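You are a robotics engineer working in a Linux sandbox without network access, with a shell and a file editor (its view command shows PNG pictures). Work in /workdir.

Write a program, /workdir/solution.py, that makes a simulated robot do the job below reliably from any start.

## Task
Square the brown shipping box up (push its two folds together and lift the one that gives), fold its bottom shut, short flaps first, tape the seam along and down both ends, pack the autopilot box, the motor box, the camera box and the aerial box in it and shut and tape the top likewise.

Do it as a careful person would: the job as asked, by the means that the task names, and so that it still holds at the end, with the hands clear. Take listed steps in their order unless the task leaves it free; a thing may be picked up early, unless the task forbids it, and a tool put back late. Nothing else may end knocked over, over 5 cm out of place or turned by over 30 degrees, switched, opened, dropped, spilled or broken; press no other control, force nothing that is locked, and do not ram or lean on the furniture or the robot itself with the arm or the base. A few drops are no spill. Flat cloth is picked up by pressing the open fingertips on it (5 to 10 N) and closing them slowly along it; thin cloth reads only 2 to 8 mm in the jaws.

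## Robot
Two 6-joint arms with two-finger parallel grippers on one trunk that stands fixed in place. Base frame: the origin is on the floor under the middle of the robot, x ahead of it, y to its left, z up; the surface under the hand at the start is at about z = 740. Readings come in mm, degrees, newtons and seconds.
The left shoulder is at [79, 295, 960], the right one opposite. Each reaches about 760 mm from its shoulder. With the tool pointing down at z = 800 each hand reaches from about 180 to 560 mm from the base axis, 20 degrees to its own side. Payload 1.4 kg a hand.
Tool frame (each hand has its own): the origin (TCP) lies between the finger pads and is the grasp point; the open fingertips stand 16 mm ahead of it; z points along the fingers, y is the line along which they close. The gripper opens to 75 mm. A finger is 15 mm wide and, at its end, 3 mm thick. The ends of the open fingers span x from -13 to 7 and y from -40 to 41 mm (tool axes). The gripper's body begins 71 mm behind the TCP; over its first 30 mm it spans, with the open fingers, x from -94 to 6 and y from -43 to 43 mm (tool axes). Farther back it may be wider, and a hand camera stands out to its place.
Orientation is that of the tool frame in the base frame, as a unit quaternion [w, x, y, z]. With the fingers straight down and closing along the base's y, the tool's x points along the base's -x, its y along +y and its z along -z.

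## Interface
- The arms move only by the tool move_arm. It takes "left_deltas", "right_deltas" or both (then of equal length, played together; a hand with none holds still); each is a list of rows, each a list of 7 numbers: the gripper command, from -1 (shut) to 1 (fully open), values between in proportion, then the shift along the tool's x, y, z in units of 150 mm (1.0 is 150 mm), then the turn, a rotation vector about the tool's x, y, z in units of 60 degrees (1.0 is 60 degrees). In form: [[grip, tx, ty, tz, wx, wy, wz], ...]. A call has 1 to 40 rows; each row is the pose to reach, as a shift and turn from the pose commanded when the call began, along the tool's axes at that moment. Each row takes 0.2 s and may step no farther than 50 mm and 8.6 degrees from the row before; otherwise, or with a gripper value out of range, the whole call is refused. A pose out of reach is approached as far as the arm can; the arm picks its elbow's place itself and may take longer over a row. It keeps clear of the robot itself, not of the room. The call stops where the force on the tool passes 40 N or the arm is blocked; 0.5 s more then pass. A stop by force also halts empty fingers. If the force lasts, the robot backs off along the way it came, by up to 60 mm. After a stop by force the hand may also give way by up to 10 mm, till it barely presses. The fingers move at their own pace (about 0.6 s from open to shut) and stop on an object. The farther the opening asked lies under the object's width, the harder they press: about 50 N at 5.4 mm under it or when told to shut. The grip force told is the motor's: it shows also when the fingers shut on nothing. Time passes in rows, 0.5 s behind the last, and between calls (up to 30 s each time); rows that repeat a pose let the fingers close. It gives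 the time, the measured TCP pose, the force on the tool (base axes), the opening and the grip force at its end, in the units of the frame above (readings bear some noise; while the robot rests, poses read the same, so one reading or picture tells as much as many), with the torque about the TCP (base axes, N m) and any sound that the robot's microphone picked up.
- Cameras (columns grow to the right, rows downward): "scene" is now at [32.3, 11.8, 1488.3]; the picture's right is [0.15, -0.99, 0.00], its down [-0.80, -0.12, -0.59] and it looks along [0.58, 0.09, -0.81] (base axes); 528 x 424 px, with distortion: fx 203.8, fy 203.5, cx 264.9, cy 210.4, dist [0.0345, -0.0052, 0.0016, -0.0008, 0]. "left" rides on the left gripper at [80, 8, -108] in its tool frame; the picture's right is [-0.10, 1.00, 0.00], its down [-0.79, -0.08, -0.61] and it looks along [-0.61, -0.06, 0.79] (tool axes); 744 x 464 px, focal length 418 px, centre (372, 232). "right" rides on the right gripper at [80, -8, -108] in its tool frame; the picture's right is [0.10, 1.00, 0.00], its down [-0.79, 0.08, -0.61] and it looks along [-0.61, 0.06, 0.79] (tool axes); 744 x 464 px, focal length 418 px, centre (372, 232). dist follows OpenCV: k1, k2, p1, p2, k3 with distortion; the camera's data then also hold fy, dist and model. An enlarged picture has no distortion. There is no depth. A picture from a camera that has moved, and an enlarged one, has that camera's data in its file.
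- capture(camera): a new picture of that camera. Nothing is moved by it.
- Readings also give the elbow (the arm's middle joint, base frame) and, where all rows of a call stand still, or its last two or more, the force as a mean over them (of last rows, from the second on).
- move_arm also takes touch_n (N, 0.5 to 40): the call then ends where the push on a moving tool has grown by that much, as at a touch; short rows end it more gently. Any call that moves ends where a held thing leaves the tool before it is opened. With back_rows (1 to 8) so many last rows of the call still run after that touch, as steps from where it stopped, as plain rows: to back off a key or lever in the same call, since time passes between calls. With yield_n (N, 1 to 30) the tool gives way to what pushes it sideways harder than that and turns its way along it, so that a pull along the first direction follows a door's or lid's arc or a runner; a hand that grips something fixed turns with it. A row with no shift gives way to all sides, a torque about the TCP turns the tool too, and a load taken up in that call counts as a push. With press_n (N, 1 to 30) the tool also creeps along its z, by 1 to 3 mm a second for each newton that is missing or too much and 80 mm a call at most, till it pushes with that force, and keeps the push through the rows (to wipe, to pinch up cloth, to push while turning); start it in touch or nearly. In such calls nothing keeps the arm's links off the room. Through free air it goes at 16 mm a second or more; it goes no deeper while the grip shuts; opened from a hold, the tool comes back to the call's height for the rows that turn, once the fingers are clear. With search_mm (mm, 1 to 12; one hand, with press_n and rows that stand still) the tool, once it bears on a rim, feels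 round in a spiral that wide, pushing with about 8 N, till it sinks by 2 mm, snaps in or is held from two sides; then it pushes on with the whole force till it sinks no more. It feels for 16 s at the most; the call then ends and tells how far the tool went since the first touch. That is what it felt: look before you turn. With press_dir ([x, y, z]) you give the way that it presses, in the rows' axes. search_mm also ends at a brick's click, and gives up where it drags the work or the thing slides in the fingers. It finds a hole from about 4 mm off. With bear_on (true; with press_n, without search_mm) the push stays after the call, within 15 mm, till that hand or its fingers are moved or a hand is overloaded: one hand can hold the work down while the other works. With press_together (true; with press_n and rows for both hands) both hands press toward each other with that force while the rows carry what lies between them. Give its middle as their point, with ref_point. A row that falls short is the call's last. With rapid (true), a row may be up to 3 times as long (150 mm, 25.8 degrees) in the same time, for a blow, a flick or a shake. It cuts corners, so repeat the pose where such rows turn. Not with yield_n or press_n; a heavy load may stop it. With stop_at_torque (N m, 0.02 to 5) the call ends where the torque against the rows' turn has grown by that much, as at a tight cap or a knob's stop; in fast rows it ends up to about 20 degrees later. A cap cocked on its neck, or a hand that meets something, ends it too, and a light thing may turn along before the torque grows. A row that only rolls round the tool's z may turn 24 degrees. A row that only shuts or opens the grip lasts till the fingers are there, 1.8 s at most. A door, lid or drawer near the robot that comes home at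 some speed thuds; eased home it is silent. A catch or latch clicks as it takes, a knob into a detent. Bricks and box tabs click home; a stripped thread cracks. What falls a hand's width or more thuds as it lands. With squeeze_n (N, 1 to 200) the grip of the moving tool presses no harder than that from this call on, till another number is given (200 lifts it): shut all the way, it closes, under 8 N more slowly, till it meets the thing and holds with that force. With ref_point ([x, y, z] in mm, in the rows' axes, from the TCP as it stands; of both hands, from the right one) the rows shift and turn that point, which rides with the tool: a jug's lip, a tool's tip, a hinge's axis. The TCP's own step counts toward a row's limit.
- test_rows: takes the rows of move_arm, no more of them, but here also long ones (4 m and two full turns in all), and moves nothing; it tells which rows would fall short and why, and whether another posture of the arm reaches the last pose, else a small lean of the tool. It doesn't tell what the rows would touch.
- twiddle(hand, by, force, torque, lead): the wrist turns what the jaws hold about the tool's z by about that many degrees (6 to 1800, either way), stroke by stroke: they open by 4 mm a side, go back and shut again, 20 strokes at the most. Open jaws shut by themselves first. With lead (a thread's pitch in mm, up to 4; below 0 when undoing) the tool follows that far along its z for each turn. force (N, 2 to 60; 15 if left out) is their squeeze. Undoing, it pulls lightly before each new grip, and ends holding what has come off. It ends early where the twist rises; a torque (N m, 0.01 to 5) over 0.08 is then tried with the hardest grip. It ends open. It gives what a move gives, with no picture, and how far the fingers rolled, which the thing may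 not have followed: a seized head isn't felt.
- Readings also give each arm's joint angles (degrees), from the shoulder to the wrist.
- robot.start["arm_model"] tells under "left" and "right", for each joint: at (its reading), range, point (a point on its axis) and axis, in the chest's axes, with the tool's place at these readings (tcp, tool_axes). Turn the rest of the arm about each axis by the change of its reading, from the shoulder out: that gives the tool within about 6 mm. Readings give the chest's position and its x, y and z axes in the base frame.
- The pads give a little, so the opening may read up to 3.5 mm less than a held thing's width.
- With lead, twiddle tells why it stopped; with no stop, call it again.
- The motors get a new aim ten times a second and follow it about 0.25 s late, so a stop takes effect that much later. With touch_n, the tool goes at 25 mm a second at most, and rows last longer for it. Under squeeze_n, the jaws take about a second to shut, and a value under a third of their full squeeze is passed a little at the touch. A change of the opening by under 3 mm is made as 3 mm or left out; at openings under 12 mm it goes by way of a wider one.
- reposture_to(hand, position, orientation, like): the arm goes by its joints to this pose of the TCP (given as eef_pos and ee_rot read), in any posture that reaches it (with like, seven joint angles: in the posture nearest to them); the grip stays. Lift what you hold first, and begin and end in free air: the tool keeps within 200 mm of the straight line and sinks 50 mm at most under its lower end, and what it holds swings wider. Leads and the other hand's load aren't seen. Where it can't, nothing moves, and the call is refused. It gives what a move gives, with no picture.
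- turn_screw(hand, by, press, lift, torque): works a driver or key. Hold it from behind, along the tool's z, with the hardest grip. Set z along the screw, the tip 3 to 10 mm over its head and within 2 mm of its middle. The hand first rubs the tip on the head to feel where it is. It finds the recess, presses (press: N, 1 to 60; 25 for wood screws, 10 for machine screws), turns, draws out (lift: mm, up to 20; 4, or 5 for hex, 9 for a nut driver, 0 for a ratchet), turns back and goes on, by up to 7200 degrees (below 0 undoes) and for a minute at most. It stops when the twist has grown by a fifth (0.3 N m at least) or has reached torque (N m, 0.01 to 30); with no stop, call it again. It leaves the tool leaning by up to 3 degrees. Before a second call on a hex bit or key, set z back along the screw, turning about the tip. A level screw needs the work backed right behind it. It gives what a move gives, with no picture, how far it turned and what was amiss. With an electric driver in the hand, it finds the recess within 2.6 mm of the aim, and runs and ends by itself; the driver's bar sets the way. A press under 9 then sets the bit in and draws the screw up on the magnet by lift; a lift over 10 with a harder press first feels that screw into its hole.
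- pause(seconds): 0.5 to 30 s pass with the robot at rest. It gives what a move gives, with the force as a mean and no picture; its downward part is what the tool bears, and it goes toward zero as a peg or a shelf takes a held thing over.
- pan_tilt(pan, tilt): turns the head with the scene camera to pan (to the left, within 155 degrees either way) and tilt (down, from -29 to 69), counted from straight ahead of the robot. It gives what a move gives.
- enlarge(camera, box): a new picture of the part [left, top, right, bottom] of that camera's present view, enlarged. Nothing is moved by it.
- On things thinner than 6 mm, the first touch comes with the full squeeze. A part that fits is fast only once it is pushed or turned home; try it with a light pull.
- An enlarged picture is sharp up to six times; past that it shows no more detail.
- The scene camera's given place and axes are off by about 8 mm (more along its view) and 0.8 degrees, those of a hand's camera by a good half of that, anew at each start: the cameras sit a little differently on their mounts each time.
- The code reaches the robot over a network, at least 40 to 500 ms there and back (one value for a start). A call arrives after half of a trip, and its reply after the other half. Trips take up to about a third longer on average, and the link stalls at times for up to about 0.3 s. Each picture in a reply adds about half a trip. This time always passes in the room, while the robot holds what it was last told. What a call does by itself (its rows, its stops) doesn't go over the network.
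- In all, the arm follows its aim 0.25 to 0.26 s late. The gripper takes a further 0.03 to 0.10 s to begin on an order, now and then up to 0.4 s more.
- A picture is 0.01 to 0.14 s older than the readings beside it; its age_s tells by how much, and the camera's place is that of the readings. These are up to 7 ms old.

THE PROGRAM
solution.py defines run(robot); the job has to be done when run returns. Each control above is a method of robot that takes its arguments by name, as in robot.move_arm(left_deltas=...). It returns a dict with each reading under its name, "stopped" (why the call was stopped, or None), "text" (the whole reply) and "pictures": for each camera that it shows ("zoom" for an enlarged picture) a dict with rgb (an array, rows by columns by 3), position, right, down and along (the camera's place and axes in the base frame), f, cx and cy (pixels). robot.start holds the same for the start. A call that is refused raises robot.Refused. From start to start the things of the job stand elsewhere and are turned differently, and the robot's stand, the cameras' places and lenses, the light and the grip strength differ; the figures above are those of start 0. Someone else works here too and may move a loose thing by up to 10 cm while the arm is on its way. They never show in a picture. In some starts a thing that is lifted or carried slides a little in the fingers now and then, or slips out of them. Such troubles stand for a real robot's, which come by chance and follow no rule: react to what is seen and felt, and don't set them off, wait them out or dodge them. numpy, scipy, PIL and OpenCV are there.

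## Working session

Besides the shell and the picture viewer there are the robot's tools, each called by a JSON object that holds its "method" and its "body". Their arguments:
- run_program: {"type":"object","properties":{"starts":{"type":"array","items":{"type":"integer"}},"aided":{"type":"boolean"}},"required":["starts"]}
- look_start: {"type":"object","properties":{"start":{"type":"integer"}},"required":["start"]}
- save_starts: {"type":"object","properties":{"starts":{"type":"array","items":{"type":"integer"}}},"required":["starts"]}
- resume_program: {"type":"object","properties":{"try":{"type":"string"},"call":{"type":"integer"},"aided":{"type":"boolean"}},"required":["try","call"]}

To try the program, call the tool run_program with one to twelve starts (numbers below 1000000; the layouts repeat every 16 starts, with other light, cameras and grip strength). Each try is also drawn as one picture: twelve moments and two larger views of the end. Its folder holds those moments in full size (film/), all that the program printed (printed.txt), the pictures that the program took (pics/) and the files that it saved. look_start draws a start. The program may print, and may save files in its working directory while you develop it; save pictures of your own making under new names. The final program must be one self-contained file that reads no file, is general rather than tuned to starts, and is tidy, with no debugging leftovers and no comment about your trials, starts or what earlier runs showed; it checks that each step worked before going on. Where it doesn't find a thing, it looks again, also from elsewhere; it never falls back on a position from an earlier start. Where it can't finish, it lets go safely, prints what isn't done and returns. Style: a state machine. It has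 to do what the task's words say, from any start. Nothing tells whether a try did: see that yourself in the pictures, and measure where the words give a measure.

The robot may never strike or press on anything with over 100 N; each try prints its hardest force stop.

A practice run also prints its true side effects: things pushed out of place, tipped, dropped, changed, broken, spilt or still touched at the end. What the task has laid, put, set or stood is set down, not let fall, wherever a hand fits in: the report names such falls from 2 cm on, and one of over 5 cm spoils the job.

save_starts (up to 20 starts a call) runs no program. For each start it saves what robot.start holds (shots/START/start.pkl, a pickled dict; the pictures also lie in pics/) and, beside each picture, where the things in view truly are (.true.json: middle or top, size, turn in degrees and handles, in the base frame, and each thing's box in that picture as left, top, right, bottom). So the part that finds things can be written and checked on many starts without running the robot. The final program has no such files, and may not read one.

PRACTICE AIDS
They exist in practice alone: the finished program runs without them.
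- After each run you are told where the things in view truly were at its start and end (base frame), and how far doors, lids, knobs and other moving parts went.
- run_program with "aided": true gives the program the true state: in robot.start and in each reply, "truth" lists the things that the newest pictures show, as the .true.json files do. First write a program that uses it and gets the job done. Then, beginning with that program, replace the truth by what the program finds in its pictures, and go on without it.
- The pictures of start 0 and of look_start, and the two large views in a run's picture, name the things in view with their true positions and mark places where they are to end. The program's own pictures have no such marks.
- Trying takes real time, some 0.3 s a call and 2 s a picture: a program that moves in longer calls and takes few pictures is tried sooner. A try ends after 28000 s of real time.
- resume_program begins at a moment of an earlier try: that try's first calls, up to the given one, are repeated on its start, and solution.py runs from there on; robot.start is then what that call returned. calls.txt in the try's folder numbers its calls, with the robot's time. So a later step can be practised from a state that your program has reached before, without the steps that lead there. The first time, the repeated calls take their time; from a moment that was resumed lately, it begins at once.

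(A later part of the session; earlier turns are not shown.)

```bash
cd /workdir; cat src/a_arm.py
```

```text
"""Squares up a flat shipping box, shuts and tapes its bottom, packs four small boxes and shuts and tapes its top."""
from collections import Counter
from itertools import islice, product

import cv2
import numpy as np
from scipy.optimize import least_squares
from scipy.spatial.transform import Rotation as Rot


class Trouble(Exception):
    """A step cannot be done as planned."""


class Moved(Trouble):
    """A thing is no longer where it was seen."""


# ---------------------------------------------------------------- geometry (mm, degrees, newtons)

UP = np.array([0.0, 0.0, 1.0])


def vec(*values):
    return np.array(values, float)


def unit(v):
    return np.asarray(v, float) / np.linalg.norm(v)


def sin(deg):
    return np.sin(np.radians(deg))


def cos(deg):
    return np.cos(np.radians(deg))


def rx(deg):
    return vec([1, 0, 0], [0, cos(deg), -sin(deg)], [0, sin(deg), cos(deg)])


def ry(deg):
    return vec([cos(deg), 0, sin(deg)], [0, 1, 0], [-sin(deg), 0, cos(deg)])


def rz(deg):
    return vec([cos(deg), -sin(deg), 0], [sin(deg), cos(deg), 0], [0, 0, 1])


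def bearing(v):
    return np.degrees(np.arctan2(v[1], v[0]))


def wrap(deg, period=360):
    return (deg + period / 2) % period - period / 2


def corners(xs, ys, zs):
    return np.array([(x, y, z) for x in xs for y in ys for z in zs], float)


TABLE = 740.0
DOWN = np.diag([-1.0, 1.0, -1.0])


class Place:
    """Where a thing stands on the table and how it is turned."""

    def __init__(self, x, y, yaw):
        self.x, self.y, self.yaw = x, y, yaw
        self.p, self.R = vec(x, y, TABLE), rz(yaw)

    def at(self, *point):
        return self.p + self.R @ point

    def all(self, points):
        return self.p + points @ self.R.T

    def local(self, points):
        return (points - self.p) @ self.R

    def moved(self, u, v, turn=0.0):
        return Place(*self.at(u, v, 0)[:2], self.yaw + turn)

    def toward(self, other, share):
        return Place(*(self.p + (other.p - self.p) * share)[:2], self.yaw + wrap(other.yaw - self.yaw) * share)

    def near(self, other, mm, deg):
        return np.linalg.norm(self.p - other.p) < mm and abs(wrap(self.yaw - other.yaw)) < deg


class Block:
    """The room that solids (arrays of points) take up, as an upright cuboid turned like a place."""

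    def __init__(self, place, solids):
        points = place.local(np.concatenate(solids))
        self.place, self.low, self.high = place, points.min(axis=0), points.max(axis=0)

    def distance(self, points):
        local = self.place.local(points)
        return np.linalg.norm(np.maximum(np.maximum(self.low - local, local - self.high), 0), axis=-1)


def lean(heading, tilt, side=0.0):
    """A tool that points down, but by `tilt` toward the heading and by `side` to the left of it."""
    return rz(heading) @ rx(side) @ ry(-tilt) @ DOWN


# ---------------------------------------------------------------- the arms

LEFT, RIGHT = 1, -1
LIMITS = vec([-148, 173], [-88, 118], [2, 175], [-88, 88], [2, 178], [-118, 118])
STIFFNESS = vec(80, 80, 80, 10, 10, 10)
FRICTION = vec(0.23, 0.55, 0.38, 0.28, 0.32, 0.28)
MOST_BEND = 126.0
FLANGE = vec([0, 0, 1], [0, 1, 0], [-1, 0, 0])
WRIST_TO_TCP = vec(44, 0, 166.3)
TIP = vec(0, 0, 16)
LENS = vec(80, 0, -108)
GRIPPER = vec([-46, 0, -100, 48], [-44, 0, -160, 44], [25, 0, -120, 28], [80, 0, -108, 29])
FINGER = vec([-3, 2, 10, 6], [-11, 7, -10, 12], [-22, 11, -33, 17], [-38, 14, -55, 22])


def arm_base(side):
    return vec(60, 300 * side, 960)


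def forward(side, q):
    """The tool's position and axes at these joint angles, and the points and axes of the six joints."""
    R0 = rz(-side * q[0])
    shoulder = arm_base(side) + R0 @ [20, 0, 0]
    elbow = shoulder + R0 @ ry(q[1]) @ [0, 0, 264]
    wrist = elbow + R0 @ ry(q[1] + q[2] - 90) @ [245, 0, 60]
    R3 = R0 @ ry(q[1] + q[2] + q[3] - 90)
    swivel = wrist + R3 @ [74, 0, 0]
    R = R3 @ rz(side * (q[4] - 90)) @ rx(-side * q[5]) @ FLANGE
    points = np.array([arm_base(side), shoulder, elbow, wrist, swivel, swivel])
    axes = np.array([-side * UP, R0[:, 1], R0[:, 1], R0[:, 1], side * R3[:, 2], -side * R[:, 2]])
    return swivel + R @ WRIST_TO_TCP, R, points, axes


def inverse(side, p, R):
    """The joint angles for a pose, and their margin in degrees, 5 mm of stretch counting as one (below 0: out of reach)."""
    w = p - R @ WRIST_TO_TCP - arm_base(side)
    L = rz(-bearing(w)) @ R @ FLANGE.T
    swivel = np.degrees(np.arcsin(np.clip(L[1, 0], -1, 1)))
    pitch = wrap(bearing((L[0, 0], -L[2, 0])) - 60) + 60
    M = rz(-swivel) @ ry(-pitch) @ L
    out, up = np.hypot(w[0], w[1]) - 20 - 74 * cos(pitch), w[2] + 74 * sin(pitch)
    a, b, span = 264.0, np.hypot(245, 60), np.hypot(out, up)
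    d = np.clip(span, 15.0, a + b - 0.01)
    bend = 180 - np.degrees(np.arccos((a * a + b * b - d * d) / (2 * a * b)))
    q2 = bearing((up, out)) - np.degrees(np.arccos((a * a + d * d - b * b) / (2 * a * d)))
    q3 = bend + bearing((245, 60))
    q = vec(-side * bearing(w), q2, q3, pitch - q2 - q3 + 90, 90 + side * swivel, -side * bearing(M[1:, 1]))
    return q, min(np.min(np.minimum(q - LIMITS[:, 0], LIMITS[:, 1] - q)), (a + b - 2 - span) / 5)


def plate_room(side, q):
    """How far the wrist and its camera keep from the plate that carries the arms."""
    p, R, joints, _ = forward(side, q)
    parts = [(p + R @ LENS, 32), (joints[3], 42), (joints[4], 42)]
    return min(np.hypot(max(c[0] - 165, 0), max(c[2] - 835, 0)) - r for c, r in parts)


def leeway(side, p, R):
    """The margin of a pose to the joints' limits and to the plate (below 0: unusable)."""
    q, margin = inverse(side, p, R)
    return min(margin, plate_room(side, q))


class Aim:
    """A pose of a hand, its grip command, and the push that it gives there at a point of the tool."""

    def __init__(self, p=None, R=None, grip=None, push=(0, 0, 0), at=TIP):
        self.p, self.R, self.grip, self.push, self.at = p, R, grip, vec(*push), at

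    def after(self, last):
        p, R, grip = (b if a is None else a for a, b in zip((self.p, self.R, self.grip), (last.p, last.R, last.grip)))
        return Aim(p, R, grip, self.push, self.at)

    def point(self):
        return self.p + self.R @ self.at

    def shifted(self, by, grip=None, push=(0, 0, 0)):
        return Aim(self.p + by, self.R, self.grip if grip is None else grip, push, self.at)

    def back(self, mm, grip=None):
        return self.shifted(-mm * self.R[:, 2], grip)

    def wrench(self):
        return np.r_[self.push, np.cross(self.R @ self.at / 1000, self.push)]


SHUT = -1.0


def gap(mm):
    """The grip command for an opening."""
    return min(mm / 37.5 - 1, 1.0)


def point_aim(point, R, grip=SHUT, push=(0, 0, 0), at=TIP):
    return Aim(point - R @ at, R, grip, push, at)


class Hand:
    """What a hand reads, and what it is told. Its aims are true places: `offset` is how far off its readings are."""

    def __init__(self, name, side, reply):
        self.name, self.side = name, side
        self.offset = np.zeros(3)
        self.bear()
        self.read(reply)
        self.rest(gap(self.width))

    def bear(self, weight=0.0, at=(0, 0, 0), bulk=()):
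        """Notes what the hand holds: its weight, where that acts, and balls (x, y, z, radius) round it."""
        self.weight, self.weight_at, self.bulk = weight, vec(*at), np.reshape(bulk, (-1, 4))

    def read(self, reply):
        w, x, y, z = reply[self.name + '_ee_rot']
        self.rot = Rot.from_quat([x, y, z, w]).as_matrix()
        self.reading = vec(*reply[self.name + '_eef_pos'])
        self.q = np.delete(vec(*reply[self.name + '_joint angles']), 2)
        self.width = reply[self.name + '_grip_width']

    def rest(self, grip):
        self.sent, self.aim = (self.reading, self.rot), Aim(self.point(np.zeros(3)), self.rot, grip)
        self.lead, self.bias = np.zeros(6), np.zeros(6)

    def point(self, at=TIP):
        return self.reading + self.offset + self.rot @ at

    def error(self):
        return self.point(self.aim.at) - self.aim.point()

    def joints(self, p, R):
        return inverse(self.side, p - self.offset, R)[0]

    def leeway(self, *aims):
        return min(leeway(self.side, aim.p - self.offset, aim.R) for aim in aims)

    def azimuth(self, point):
        return bearing(point - arm_base(self.side))

    def posed(self, q, grip=None):
        p, R = forward(self.side, q)[:2]
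        return Aim(p + self.offset, R, grip)

    def balls(self, aim):
        """Balls round the hand, its forearm and its load: their centres and radii."""
        finger = FINGER + (0, 18.75 * (1 + (self.aim.grip if aim.grip is None else aim.grip)), 0, 0)
        parts = np.r_[GRIPPER, finger, finger * (1, -1, 1, 1), self.bulk]
        elbow, wrist, swivel = forward(self.side, self.joints(aim.p, aim.R))[2][2:5] + self.offset
        arm = [swivel, wrist, wrist + (elbow - wrist) / 3, wrist + (elbow - wrist) / 1.5]
        return np.r_[aim.p + parts[:, :3] @ aim.R.T, arm], np.r_[parts[:, 3], 42, 45, 42, 42]

    def room(self, aim, blocks, others=()):
        """How far the hand keeps from the table, from each block, and from each other set of balls."""
        centres, radii = self.balls(aim)
        gaps = [centres[:, 2] - TABLE] + [block.distance(centres) for block in blocks]
        gaps += [np.min(np.linalg.norm(centres[:, None] - c, axis=2) - r, axis=1) for c, r in others]
        return np.min(np.array(gaps) - radii, axis=1)

    def route(self, aim, blocks, others):
        """Three aims between which the joints can swing to an aim, raising the arm as far as things in the way need."""
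        q0, q1 = self.joints(self.aim.p, self.aim.R), self.joints(aim.p, aim.R)
        need = np.minimum(20, np.minimum(self.room(self.aim, blocks, others), self.room(aim, blocks, others)) - 3)
        least, best = min(self.leeway(self.aim), 0.0) - 0.4, (-np.inf, None)
        raises = [vec(0, -up, fold, 0, 0, 0) for up, fold in ((0, 0), (10, 0), (22, 0), (22, 14), (38, 0), (45, 22))]
        for a, b in sorted(product(raises, raises), key=lambda pair: np.abs(pair).sum()):
            stops = [q0, q0 + a, q1 + b, q1]
            way = [q for u, v in zip(stops, stops[1:]) for q in np.linspace(u, v, int(np.abs(v - u).max() / 5) + 2)]
            aims = [self.posed(q, aim.grip) for q in way]
            if self.leeway(*aims) > least and all(np.allclose(self.joints(m.p, m.R), q, atol=1) for m, q in zip(aims, way)):
                spare = min(np.min(self.room(m, blocks, others) - need) for m in aims)
                best = max(best, (spare, stops), key=lambda b: b[0])
                if spare >= 0:
                    break
        if best[0] < -18:
            raise Trouble('the %s hand finds no way to %s' % (self.name, np.round(aim.p)))
        return [self.posed(q, aim.grip) for q in best[1][1:3]] + [aim]

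    def way(self, start, end, swing=False):
        """The pose at each share of a leg: on a straight line, or with the joints turning evenly."""
        if swing:
            q0, q1 = self.joints(start.p, start.R), self.joints(end.p, end.R)

            def swung(share):
                p, R = forward(self.side, q0 + (q1 - q0) * share)[:2]
                return p + self.offset, R
            return swung
        turn = Rot.from_matrix(start.R.T @ end.R).as_rotvec()
        a, b = start.p + start.R @ end.at, end.point()

        def straight(share):
            R = start.R @ Rot.from_rotvec(turn * share).as_matrix()
            return a + (b - a) * share - R @ end.at, R
        return straight

    def command(self, q, wrench):
        """The pose to ask for so that the soft joints come to rest at q while giving this wrench, or most of it."""
        p, R, points, axes = forward(self.side, q)
        for share in np.arange(1.0, 0.0, -0.03):
            force = share * wrench[:3] + UP * self.weight
            torque = share * wrench[3:] + np.cross(R @ self.weight_at / 1000, UP) * self.weight
            load = np.sum(axes * (torque + np.cross((p - points) / 1000, force)), axis=1)
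            asked = np.clip(q + np.degrees(load / STIFFNESS) + self.lead + self.bias, LIMITS[:, 0] + 0.3, LIMITS[:, 1] - 0.3)
            asked[2] = max(asked[2], 20.0)
            pose = forward(self.side, asked)[:2]
            if np.linalg.norm(pose[0] - p) < MOST_BEND and plate_room(self.side, asked) > min(plate_room(self.side, q) - 6, 16):
                break
        return pose

    def correct(self, gain=0.8, most=6.0):
        """Adds what the hand still lacks of its aim to its command, up to a push of about `most` newtons."""
        bias = self.bias + gain * (self.joints(self.aim.p, self.aim.R) - inverse(self.side, self.reading, self.rot)[0])
        self.bias = bias / max(1.0, np.max(np.abs(bias) / (most * vec(0.3, 0.3, 0.3, 1.2, 1.0, 0.6))))


def rows_needed(poses, step):
    """How many rows a list of evenly spaced poses takes."""
    pace = max(max(np.linalg.norm(b[0] - a[0]) / step, np.degrees(Rot.from_matrix(a[1].T @ b[1]).magnitude()) / 7.5)
               for a, b in zip(poses, poses[1:]))
    return max(1, int(np.ceil((len(poses) - 1) * pace)))


class Leg:
    """A stretch of motion: aims by hand, its least number of rows, its longest step, and whether the joints swing."""

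    def __init__(self, aims, rows=1, step=40.0, swing=False):
        self.aims, self.rows, self.step, self.swing = aims, rows, step, swing


class Rig:
    """Moves the two soft arms, feeding forward the forces, loads and joint friction that would bend them off."""

    def __init__(self, robot):
        self.robot, self.heard, self.snaps, self.stopped = robot, '', 0, None
        self.hands = Hand('left', LEFT, robot.start), Hand('right', RIGHT, robot.start)

    def go(self, *legs, **options):
        """Plays legs (a bare dict of aims is a plain leg). Tells whether they ran without a stop."""
        legs = [leg if isinstance(leg, Leg) else Leg(leg) for leg in legs]
        used = [h for h in self.hands if any(h in leg.aims for leg in legs)]
        now, plan = {h: h.aim for h in used}, {h: [] for h in used}
        for leg in legs:
            to = {h: leg.aims[h].after(now[h]) if h in leg.aims else now[h] for h in used}
            ways = {h: h.way(now[h], to[h], leg.swing) for h in used}
            n = max([leg.rows] + [int(np.linalg.norm(to[h].push - now[h].push) / 4 + 0.99) for h in used] +
                    [rows_needed([way(s) for s in np.linspace(0, 1, 9)], leg.step) for way in ways.values()])
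            for h in used:
                least = min(h.leeway(now[h]), 0.0) - 0.5
                for s in np.arange(1, n + 1) / n:
                    p, R = ways[h](s)
                    if h.leeway(Aim(p, R)) < least:
                        raise Trouble('the %s hand cannot reach %s' % (h.name, np.round(p)))
                    wrench = now[h].wrench() * (1 - s) + to[h].wrench() * s
                    plan[h].append((h.joints(p, R), wrench, to[h].grip, leg.swing and h in leg.aims))
            now = to
        rows = {h: self.commands(h, plan[h]) for h in used}
        for h in used:
            h.aim = now[h]
        return self.send(rows, options)

    def do(self, *legs, **options):
        if not self.go(*legs, **options):
            raise Trouble('a move was stopped: %s' % self.stopped)
        for h in self.hands:
            if np.linalg.norm(h.error()) > 42:
                raise Trouble('the %s hand is held up' % h.name)

    def travel(self, aims, blocks):
        """Takes hands through free air to their aims."""
        routes = {}
        for h, aim in aims.items():
            others = [o.balls(a) for o in self.hands if o is not h for a in (o.aim, aims.get(o, o.aim))]
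            routes[h] = h.route(aim, blocks, others)
        now, legs = {h: h.aim for h in aims}, []
        for stage in zip(*routes.values()):
            to = dict(zip(routes, stage))
            if any(np.linalg.norm(to[h].p - now[h].p) > 0.5 for h in aims):
                legs.append(Leg(to, swing=True))
            now = to
        self.do(*legs or [aims])

    @staticmethod
    def commands(h, plan):
        rows, last = [], h.joints(h.aim.p, h.aim.R)
        for q, wrench, grip, afresh in plan:
            h.lead, last = np.clip(h.lead + q - last, -FRICTION, FRICTION), q
            h.bias = h.bias * (0.6 if afresh else 1.0)
            rows.append(h.command(q, wrench) + (grip,))
        return rows

    def send(self, rows, options):
        """Sends rows, parting those that step too far. After a stop the hands aim where they are."""
        fine, last, self.heard = [], {h: h.sent for h in rows}, ''
        for row in zip(*rows.values()):
            row = dict(zip(rows, row))
            n = max(rows_needed([last[h], row[h]], 46.0) for h in rows)
            ways = {h: h.way(Aim(*last[h]), Aim(*row[h][:2], at=np.zeros(3))) for h in rows}
            fine += [{h: ways[h](k / n) + row[h][2:] for h in rows} for k in range(1, n + 1)]
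            last = {h: row[h][:2] for h in rows}
        for i in range(0, len(fine), 40):
            part, deltas = fine[i:i + 40], {}
            for h in rows:
                p0, R0 = h.sent
                deltas[h.name + '_deltas'] = [
                    np.r_[grip, R0.T @ (p - p0) / 150, np.degrees(Rot.from_matrix(R0.T @ R).as_rotvec()) / 60].tolist()
                    for p, R, grip in (row[h] for row in part)]
            reply = self.note(self.robot.move_arm(**deltas, **options))
            for h in rows:
                h.sent = part[-1][h][:2]
                if reply['stopped']:
                    h.rest(part[0][h][2])
            if reply['stopped']:
                return False
        return True

    def note(self, reply):
        for h in self.hands:
            h.read(reply)
        self.stopped = reply['stopped']
        heard = ' '.join(line for line in reply['text'].splitlines() if line.startswith('heard'))
        self.heard, self.snaps = self.heard + heard, self.snaps + ('snap' in heard)
        return reply

    def resync(self, h):
        """Sends a free hand to its aim by an absolute order if it is far off: a stop leaves its command unknown."""
        if np.linalg.norm(h.error()) > 7 or Rot.from_matrix(h.rot.T @ h.aim.R).magnitude() > np.radians(1.8):
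            h.sent, h.bias = (h.aim.p - h.offset, h.aim.R), np.zeros(6)
            self.note(self.robot.reposture_to(hand=h.name, position=h.sent[0].tolist(), like=np.insert(h.q, 2, 0).tolist(),
                                              orientation=np.roll(Rot.from_matrix(h.aim.R).as_quat(), 1).tolist()))

    def wait(self, seconds):
        self.note(self.robot.pause(seconds=seconds))

    def settle(self, *hands, within=2.0, tries=3):
        """Brings free hands onto their aims."""
        for _ in range(tries):
            off = [h for h in hands if np.linalg.norm(h.error()) > within]
            for h in off:
                h.correct()
            if off:
                self.go({h: h.aim for h in off})
```

```bash
cd /workdir; cat src/b_eye.py
```

```text
# ---------------------------------------------------------------- the things of the job

LENGTH, WIDTH, WALL, FLAP, CARD = 220.0, 150.0, 101.0, 76.0, 3.5
ITEMS = {'autopilot': ('blue', (95, 54, 30)), 'motor': ('red', (55, 50, 40)),
         'camera': ('yellow', (65, 45, 35)), 'aerial': ('green', (85, 36, 30))}
ROLL, HANDLE, ROLLER = vec(37, 8, 0), vec(-45, -17, 0), vec(142, -51, 0)
GUN_MIDDLE = 29.0


def tube(place, shear, far):
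    """The box on a long wall, whose middle is the place: its end walls raised by `shear`, its far flaps `far` long."""
    lower = corners((-LENGTH / 2, LENGTH / 2), (2 - WALL / 2 - FLAP, WALL / 2 + far - 2), (1,))
    return [place.all(np.r_[lower, lower + (WIDTH * cos(shear), 0, WIDTH * sin(shear) + CARD)])]


def carton(place, rim, short=0.0, right=0.0, left=0.0):
    """The box standing with its rim at this height, its short and its two long upper flaps turned in by these angles."""
    u, v, flap = LENGTH / 2, WIDTH / 2, FLAP - 2
    solids = [corners((-u, u), (-v, v), (0, rim))]
    for s, long in ((1, left), (-1, right)):
        solids.append(np.r_[corners((s * u,), (4 - v, v - 4), (rim - CARD,)),
                            corners((s * (u - flap * sin(short)),), (4 - v, v - 4), (rim - CARD + flap * cos(short),))])
        solids.append(np.r_[corners((4 - u, u - 4), (s * v,), (rim,)),
                            corners((4 - u, u - 4), (s * (v - flap * sin(long)),), (rim + flap * cos(long),))])
    return [place.all(solid) for solid in solids]


def cuboid(place, length, width, height, lift=0.0):
    return [place.all(corners((-length / 2, length / 2), (-width / 2, width / 2), (lift, lift + height)))]


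def gun(place):
    roll = [ROLL + (54.5 * cos(a), 54.5 * sin(a), z) for a in range(0, 360, 20) for z in (5, 53)]
    return [place.all(np.array(roll)), place.all(corners((-153, -23), (-28, -6), (4, 36)))]


class Thing:
    """A thing on the table: its outline is shape(place, *form), and it looks the same when turned by `period`."""

    def __init__(self, name, colour, shape, form=(), period=180):
        self.name, self.colour, self.shape, self.form, self.period = name, colour, shape, form, period
        self.place = None

    def solids(self, place=None):
        return self.shape(place or self.place, *self.form)

    def block(self, place=None):
        return Block(place or self.place, self.solids(place))


# ---------------------------------------------------------------- pictures

def tints(rgb):
    """Redness, yellowness and lightness of each pixel, as logarithms."""
    logs = np.log(cv2.GaussianBlur(np.asarray(rgb, np.float32), (0, 0), 0.8) + 6)
    return np.dstack([logs[..., 0] - logs[..., 1], logs[..., 1] - logs[..., 2], logs.mean(axis=2)])


def table_tint(rgb):
    """The commonest beige of a picture."""
    pixels = tints(rgb)[::3, ::3].reshape(-1, 3)
    tint = vec(0.09, 0.19, 5.0)
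    for radius in (0.09, 0.07, 0.05, 0.05):
        alike = (np.linalg.norm(pixels[:, :2] - tint[:2], axis=1) < radius) & (pixels[:, 2] > 4.2)
        if alike.sum() > 200:
            tint = np.median(pixels[alike], axis=0)
    return tint


class View:
    """An undistorted picture with its camera's place, and its pixels sorted by colour."""

    def __init__(self, picture, table, shift=(0, 0, 0), twist=np.eye(3)):
        self.origin = vec(*picture['position']) + shift
        self.axes = twist @ np.column_stack([picture['right'], picture['down'], picture['along']])
        self.f, self.centre = picture['f'], vec(picture['cx'], picture['cy'])
        red, yellow, self.light = np.moveaxis(tints(picture['rgb']) - table, 2, 0)
        self.warmth, self.hidden = red + yellow, np.zeros(red.shape, bool)
        self.colour = {'blue': yellow < -0.45, 'green': (red < -0.35) & (yellow > -0.45),
                       'red': (red > 0.4) & (yellow < 0.2), 'yellow': (yellow > 0.55) & (red < 0.19),
                       'orange': (yellow > 0.38) & (red > 0.19),
                       'brown': (self.warmth > 0.14) & (red > 0.04) & (red < 0.4) & (yellow > 0.02) & (yellow < 0.38),
                       'beige': (np.hypot(red, yellow) < 0.1) & (self.light > -0.7)}
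        self.colour['dark'] = (self.light < -0.6) & (np.abs(self.warmth + 0.15) < 0.25)

    def pixels(self, points):
        seen = (points - self.origin) @ self.axes
        return self.centre + self.f * seen[..., :2] / np.maximum(seen[..., 2:], 20.0)

    def on_level(self, pixel, z):
        ray = self.axes @ np.r_[(pixel - self.centre) / self.f, 1]
        return self.origin + ray * (z - self.origin[2]) / ray[2]

    def scale(self, point):
        """Pixels to a millimetre at a point."""
        return self.f / max((point - self.origin) @ self.axes[:, 2], 20.0)

    def sample(self, image, points):
        where = self.pixels(points).astype(np.float32)
        return cv2.remap(image.astype(np.float32), where[..., 0], where[..., 1], cv2.INTER_LINEAR)

    def cover(self, solids):
        mask = np.zeros(self.light.shape, np.uint8)
        for solid in solids:
            cv2.fillConvexPoly(mask, cv2.convexHull(np.int32(self.pixels(solid) * 16)), 1, shift=4)
        return mask

    def hide_arms(self, hands):
        mask = self.hidden.astype(np.uint8)
        for h in hands:
            joints = forward(h.side, h.q)[2][1:5]
            for a, b, radius in zip(joints, joints[1:], (62, 56, 45)):
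                ends = [tuple(int(v) for v in self.pixels(p)) for p in (a, b)]
                cv2.line(mask, *ends, 1, int(2 * radius * max(self.scale(a), self.scale(b))))
        self.hidden = mask > 0

    def hide(self, solids, margin):
        size = 2 * int(margin * self.scale(solids[0][0])) + 1
        self.hidden = self.hidden | (cv2.dilate(self.cover(solids), np.ones((size, size), np.uint8)) > 0)

    def any(self, *colours):
        return np.any([self.colour[c] for c in colours], axis=0)

    def votes(self, colour, scale):
        """For each pixel, how far it speaks for (up to 1) or against (down to -1) a thing of this colour."""
        printed = ('blue', 'green', 'red', 'yellow')
        if colour == 'brown':
            votes = np.where(self.any('brown', 'orange'), 1.0, np.where(self.any('dark', *printed), 0.0, -1.0))
        elif colour == 'orange':
            votes = np.where(self.any('orange', 'red'), 1.0, np.where(self.any('dark'), 0.0, -1.0))
        else:
            own = cv2.morphologyEx(self.any(colour).astype(np.uint8), cv2.MORPH_OPEN, np.ones((2, 2)))
            label = (self.warmth < -0.13) & (cv2.distanceTransform(1 - own, cv2.DIST_L2, 3) < 17 * scale)
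            votes = np.where(self.any(colour), 1.0, np.where(label, 0.7, -0.3))
            votes = np.where(self.any('beige', *(c for c in printed if c != colour)), -1.0, votes)
            votes = np.where(self.any('dark'), 0.0, votes)
        return (votes * ~self.hidden).astype(np.float32)

    def fit(self, votes, shape, guess, steps):
        """The numbers for which the outline of shape(*numbers) takes in the most votes, by a pattern search."""
        def score(numbers):
            mask = self.cover(shape(*numbers))
            return cv2.mean(votes, mask)[0] * cv2.countNonZero(mask)

        best = vec(*guess)
        top, moves = score(best), [move for move in np.diag(vec(*steps)) if move.any()]
        moves += [a + s * b for i, a in enumerate(moves) for b in moves[:i] for s in (1, -1)]
        for size in (1, 0.5, 0.25, 0.12, 0.06):
            for _ in range(15):
                before = top
                for trial in (s * size * move for move in moves for s in (1, -1)):
                    value = score(best + trial)
                    if value > top:
                        best, top = best + trial, value
                if top == before:
                    break
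        return best, top

    def agreement(self, votes, solids):
        """How well an outline suits the votes, from 0 to 1: full inside, empty just outside, and mostly in sight."""
        inside = self.cover(solids)
        rim = int(2 * max(3, 8 * self.scale(solids[0].mean(axis=0))) + 1)
        around = cv2.dilate(inside, np.ones((rim, rim), np.uint8)) > inside
        inner = (inside > 0) & ~(cv2.erode(inside, np.ones((rim, rim), np.uint8)) > 0)
        good = np.sum(votes[inner] > 0) + np.sum(votes[around] < 0)
        bad = np.sum(votes[inner] < -0.5) + np.sum(votes[around] > 0)
        return good / max(good + bad, 0.4 * (inner.sum() + around.sum()), 1)

    def find(self, thing, seeds, loose=()):
        """The best fit of a thing from these places, with steps `loose` for its form: (agreement, place, form)."""
        def shape(x, y, yaw, *form):
            return thing.shape(Place(x, y, yaw), *form)

        if not seeds:
            return 0.0, None, None
        votes = self.votes(thing.colour, self.scale(seeds[0].p))
        steps = (14, 14, 8) + (loose or (0,) * len(thing.form))
        fits = [self.fit(votes, shape, (s.x, s.y, s.yaw, *thing.form), steps) for s in seeds]
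        best = max(fits, key=lambda fit: fit[1])[0]
        return self.agreement(votes, shape(*best)), Place(*best[:3]), tuple(best[3:])

    def blobs(self, colour, z, least):
        """The middles, at height z, of the patches of a colour that are over `least` mm2, largest first."""
        mask = cv2.morphologyEx((self.colour[colour] & ~self.hidden).astype(np.uint8), cv2.MORPH_CLOSE, np.ones((3, 3)))
        _, _, stats, middles = cv2.connectedComponentsWithStats(mask)
        points = [self.on_level(m, z) for m in middles[1:]]
        found = [(area / self.scale(p) ** 2, p) for area, p in zip(stats[1:, cv2.CC_STAT_AREA], points)]
        found.sort(key=lambda blob: -blob[0])
        return [p for area, p in found if area > least and 130 < p[0] < 850 and abs(p[1]) < 850]

    def fingertip(self, hand):
        """The pixel where the shut fingers of a hand end, or None."""
        tip, along = hand.point(), hand.rot[:, 2]
        guess, scale = self.pixels(tip), self.scale(tip)
        ahead = unit(self.pixels(tip + along) - guess)
        grey = ((self.light < -0.45) & (self.warmth < 0.0) & (self.warmth > -0.5)).astype(np.uint8)
        labels = cv2.connectedComponents(cv2.morphologyEx(grey, cv2.MORPH_OPEN, np.ones((2, 2))))[1]
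        root = labels[self.cover([hand.point(np.zeros(3)) + corners((-40, 0), (-12, 12), (-70, -45)) @ hand.rot.T]) > 0]
        if not root.any():
            return None
        spots = np.argwhere(labels == np.bincount(root[root > 0]).argmax())[:, ::-1] - 0.5
        spots = spots[np.linalg.norm(spots - guess, axis=1) < 50 * scale]
        if len(spots) < 50:
            return None
        reach = spots @ ahead
        end = spots[reach > reach.max() - 2.0 * scale]
        pointed = np.ptp(end @ (ahead[1], -ahead[0])) < 20 * scale and np.linalg.norm(end.mean(axis=0) - guess) < 38 * scale
        return end.mean(axis=0) + ahead * scale if pointed else None


class Eye:
    """Takes pictures, and corrects the scene camera's place by where it has seen the fingertips."""

    def __init__(self, robot, hands):
        self.robot, self.hands = robot, hands
        self.shift, self.twist, self.tints, self.whole = np.zeros(3), np.eye(3), {}, None

    def turn(self, pan, tilt):
        self.robot.pan_tilt(pan=pan, tilt=tilt)
        picture = self.robot.capture(camera='scene')['pictures']['scene']
        self.tints['scene'] = table_tint(picture['rgb'])
        self.whole = View(picture, self.tints['scene'])

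    def look(self, points, margin):
        """An enlarged scene picture that holds these points."""
        spots = self.whole.pixels(np.atleast_2d(points))
        size = vec(*self.whole.light.shape[::-1])
        room = margin * self.whole.scale(np.atleast_2d(points).mean(axis=0))
        half = size * min(np.max((np.ptp(spots, axis=0) / 2 + room) / size), 0.5)
        middle = np.clip((spots.min(axis=0) + spots.max(axis=0)) / 2, half, size - half)
        reply = self.robot.enlarge(camera='scene', box=[int(v) for v in np.r_[middle - half, middle + half]])
        view = View(reply['pictures']['zoom'], self.tints['scene'], self.shift, self.twist)
        view.hide_arms(self.hands)
        return view

    def from_hand(self, hand):
        picture = self.robot.capture(camera=hand.name)['pictures'][hand.name]
        return View(picture, self.tints.setdefault(hand.name, table_tint(picture['rgb'])), hand.offset)

    def calibrate(self, sightings):
        """Fits the camera's place and the hands' offsets to sightings (view, hand, read fingertip, pixel)."""
        def misses(x):
            twist = Rot.from_rotvec(np.radians(x[3:6])).as_matrix()
            errors = [x / np.repeat([6.0, 0.55, 2.5, 2.5], 3)]
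            for view, hand, tip, pixel in sightings:
                seen = (tip + x[6:].reshape(2, 3)[self.hands.index(hand)] - view.origin - x[:3]) @ twist @ view.axes
                errors.append((seen[:2] - (pixel - view.centre) * seen[2] / view.f) / 3.0)
            return np.concatenate(errors)

        x = least_squares(misses, np.zeros(12), loss='soft_l1', f_scale=2.0).x
        self.shift, self.twist = x[:3], Rot.from_rotvec(np.radians(x[3:6])).as_matrix()
        for hand, offset in zip(self.hands, x[6:].reshape(2, 3)):
            hand.offset = offset
            hand.aim = hand.aim.shifted(offset)
```

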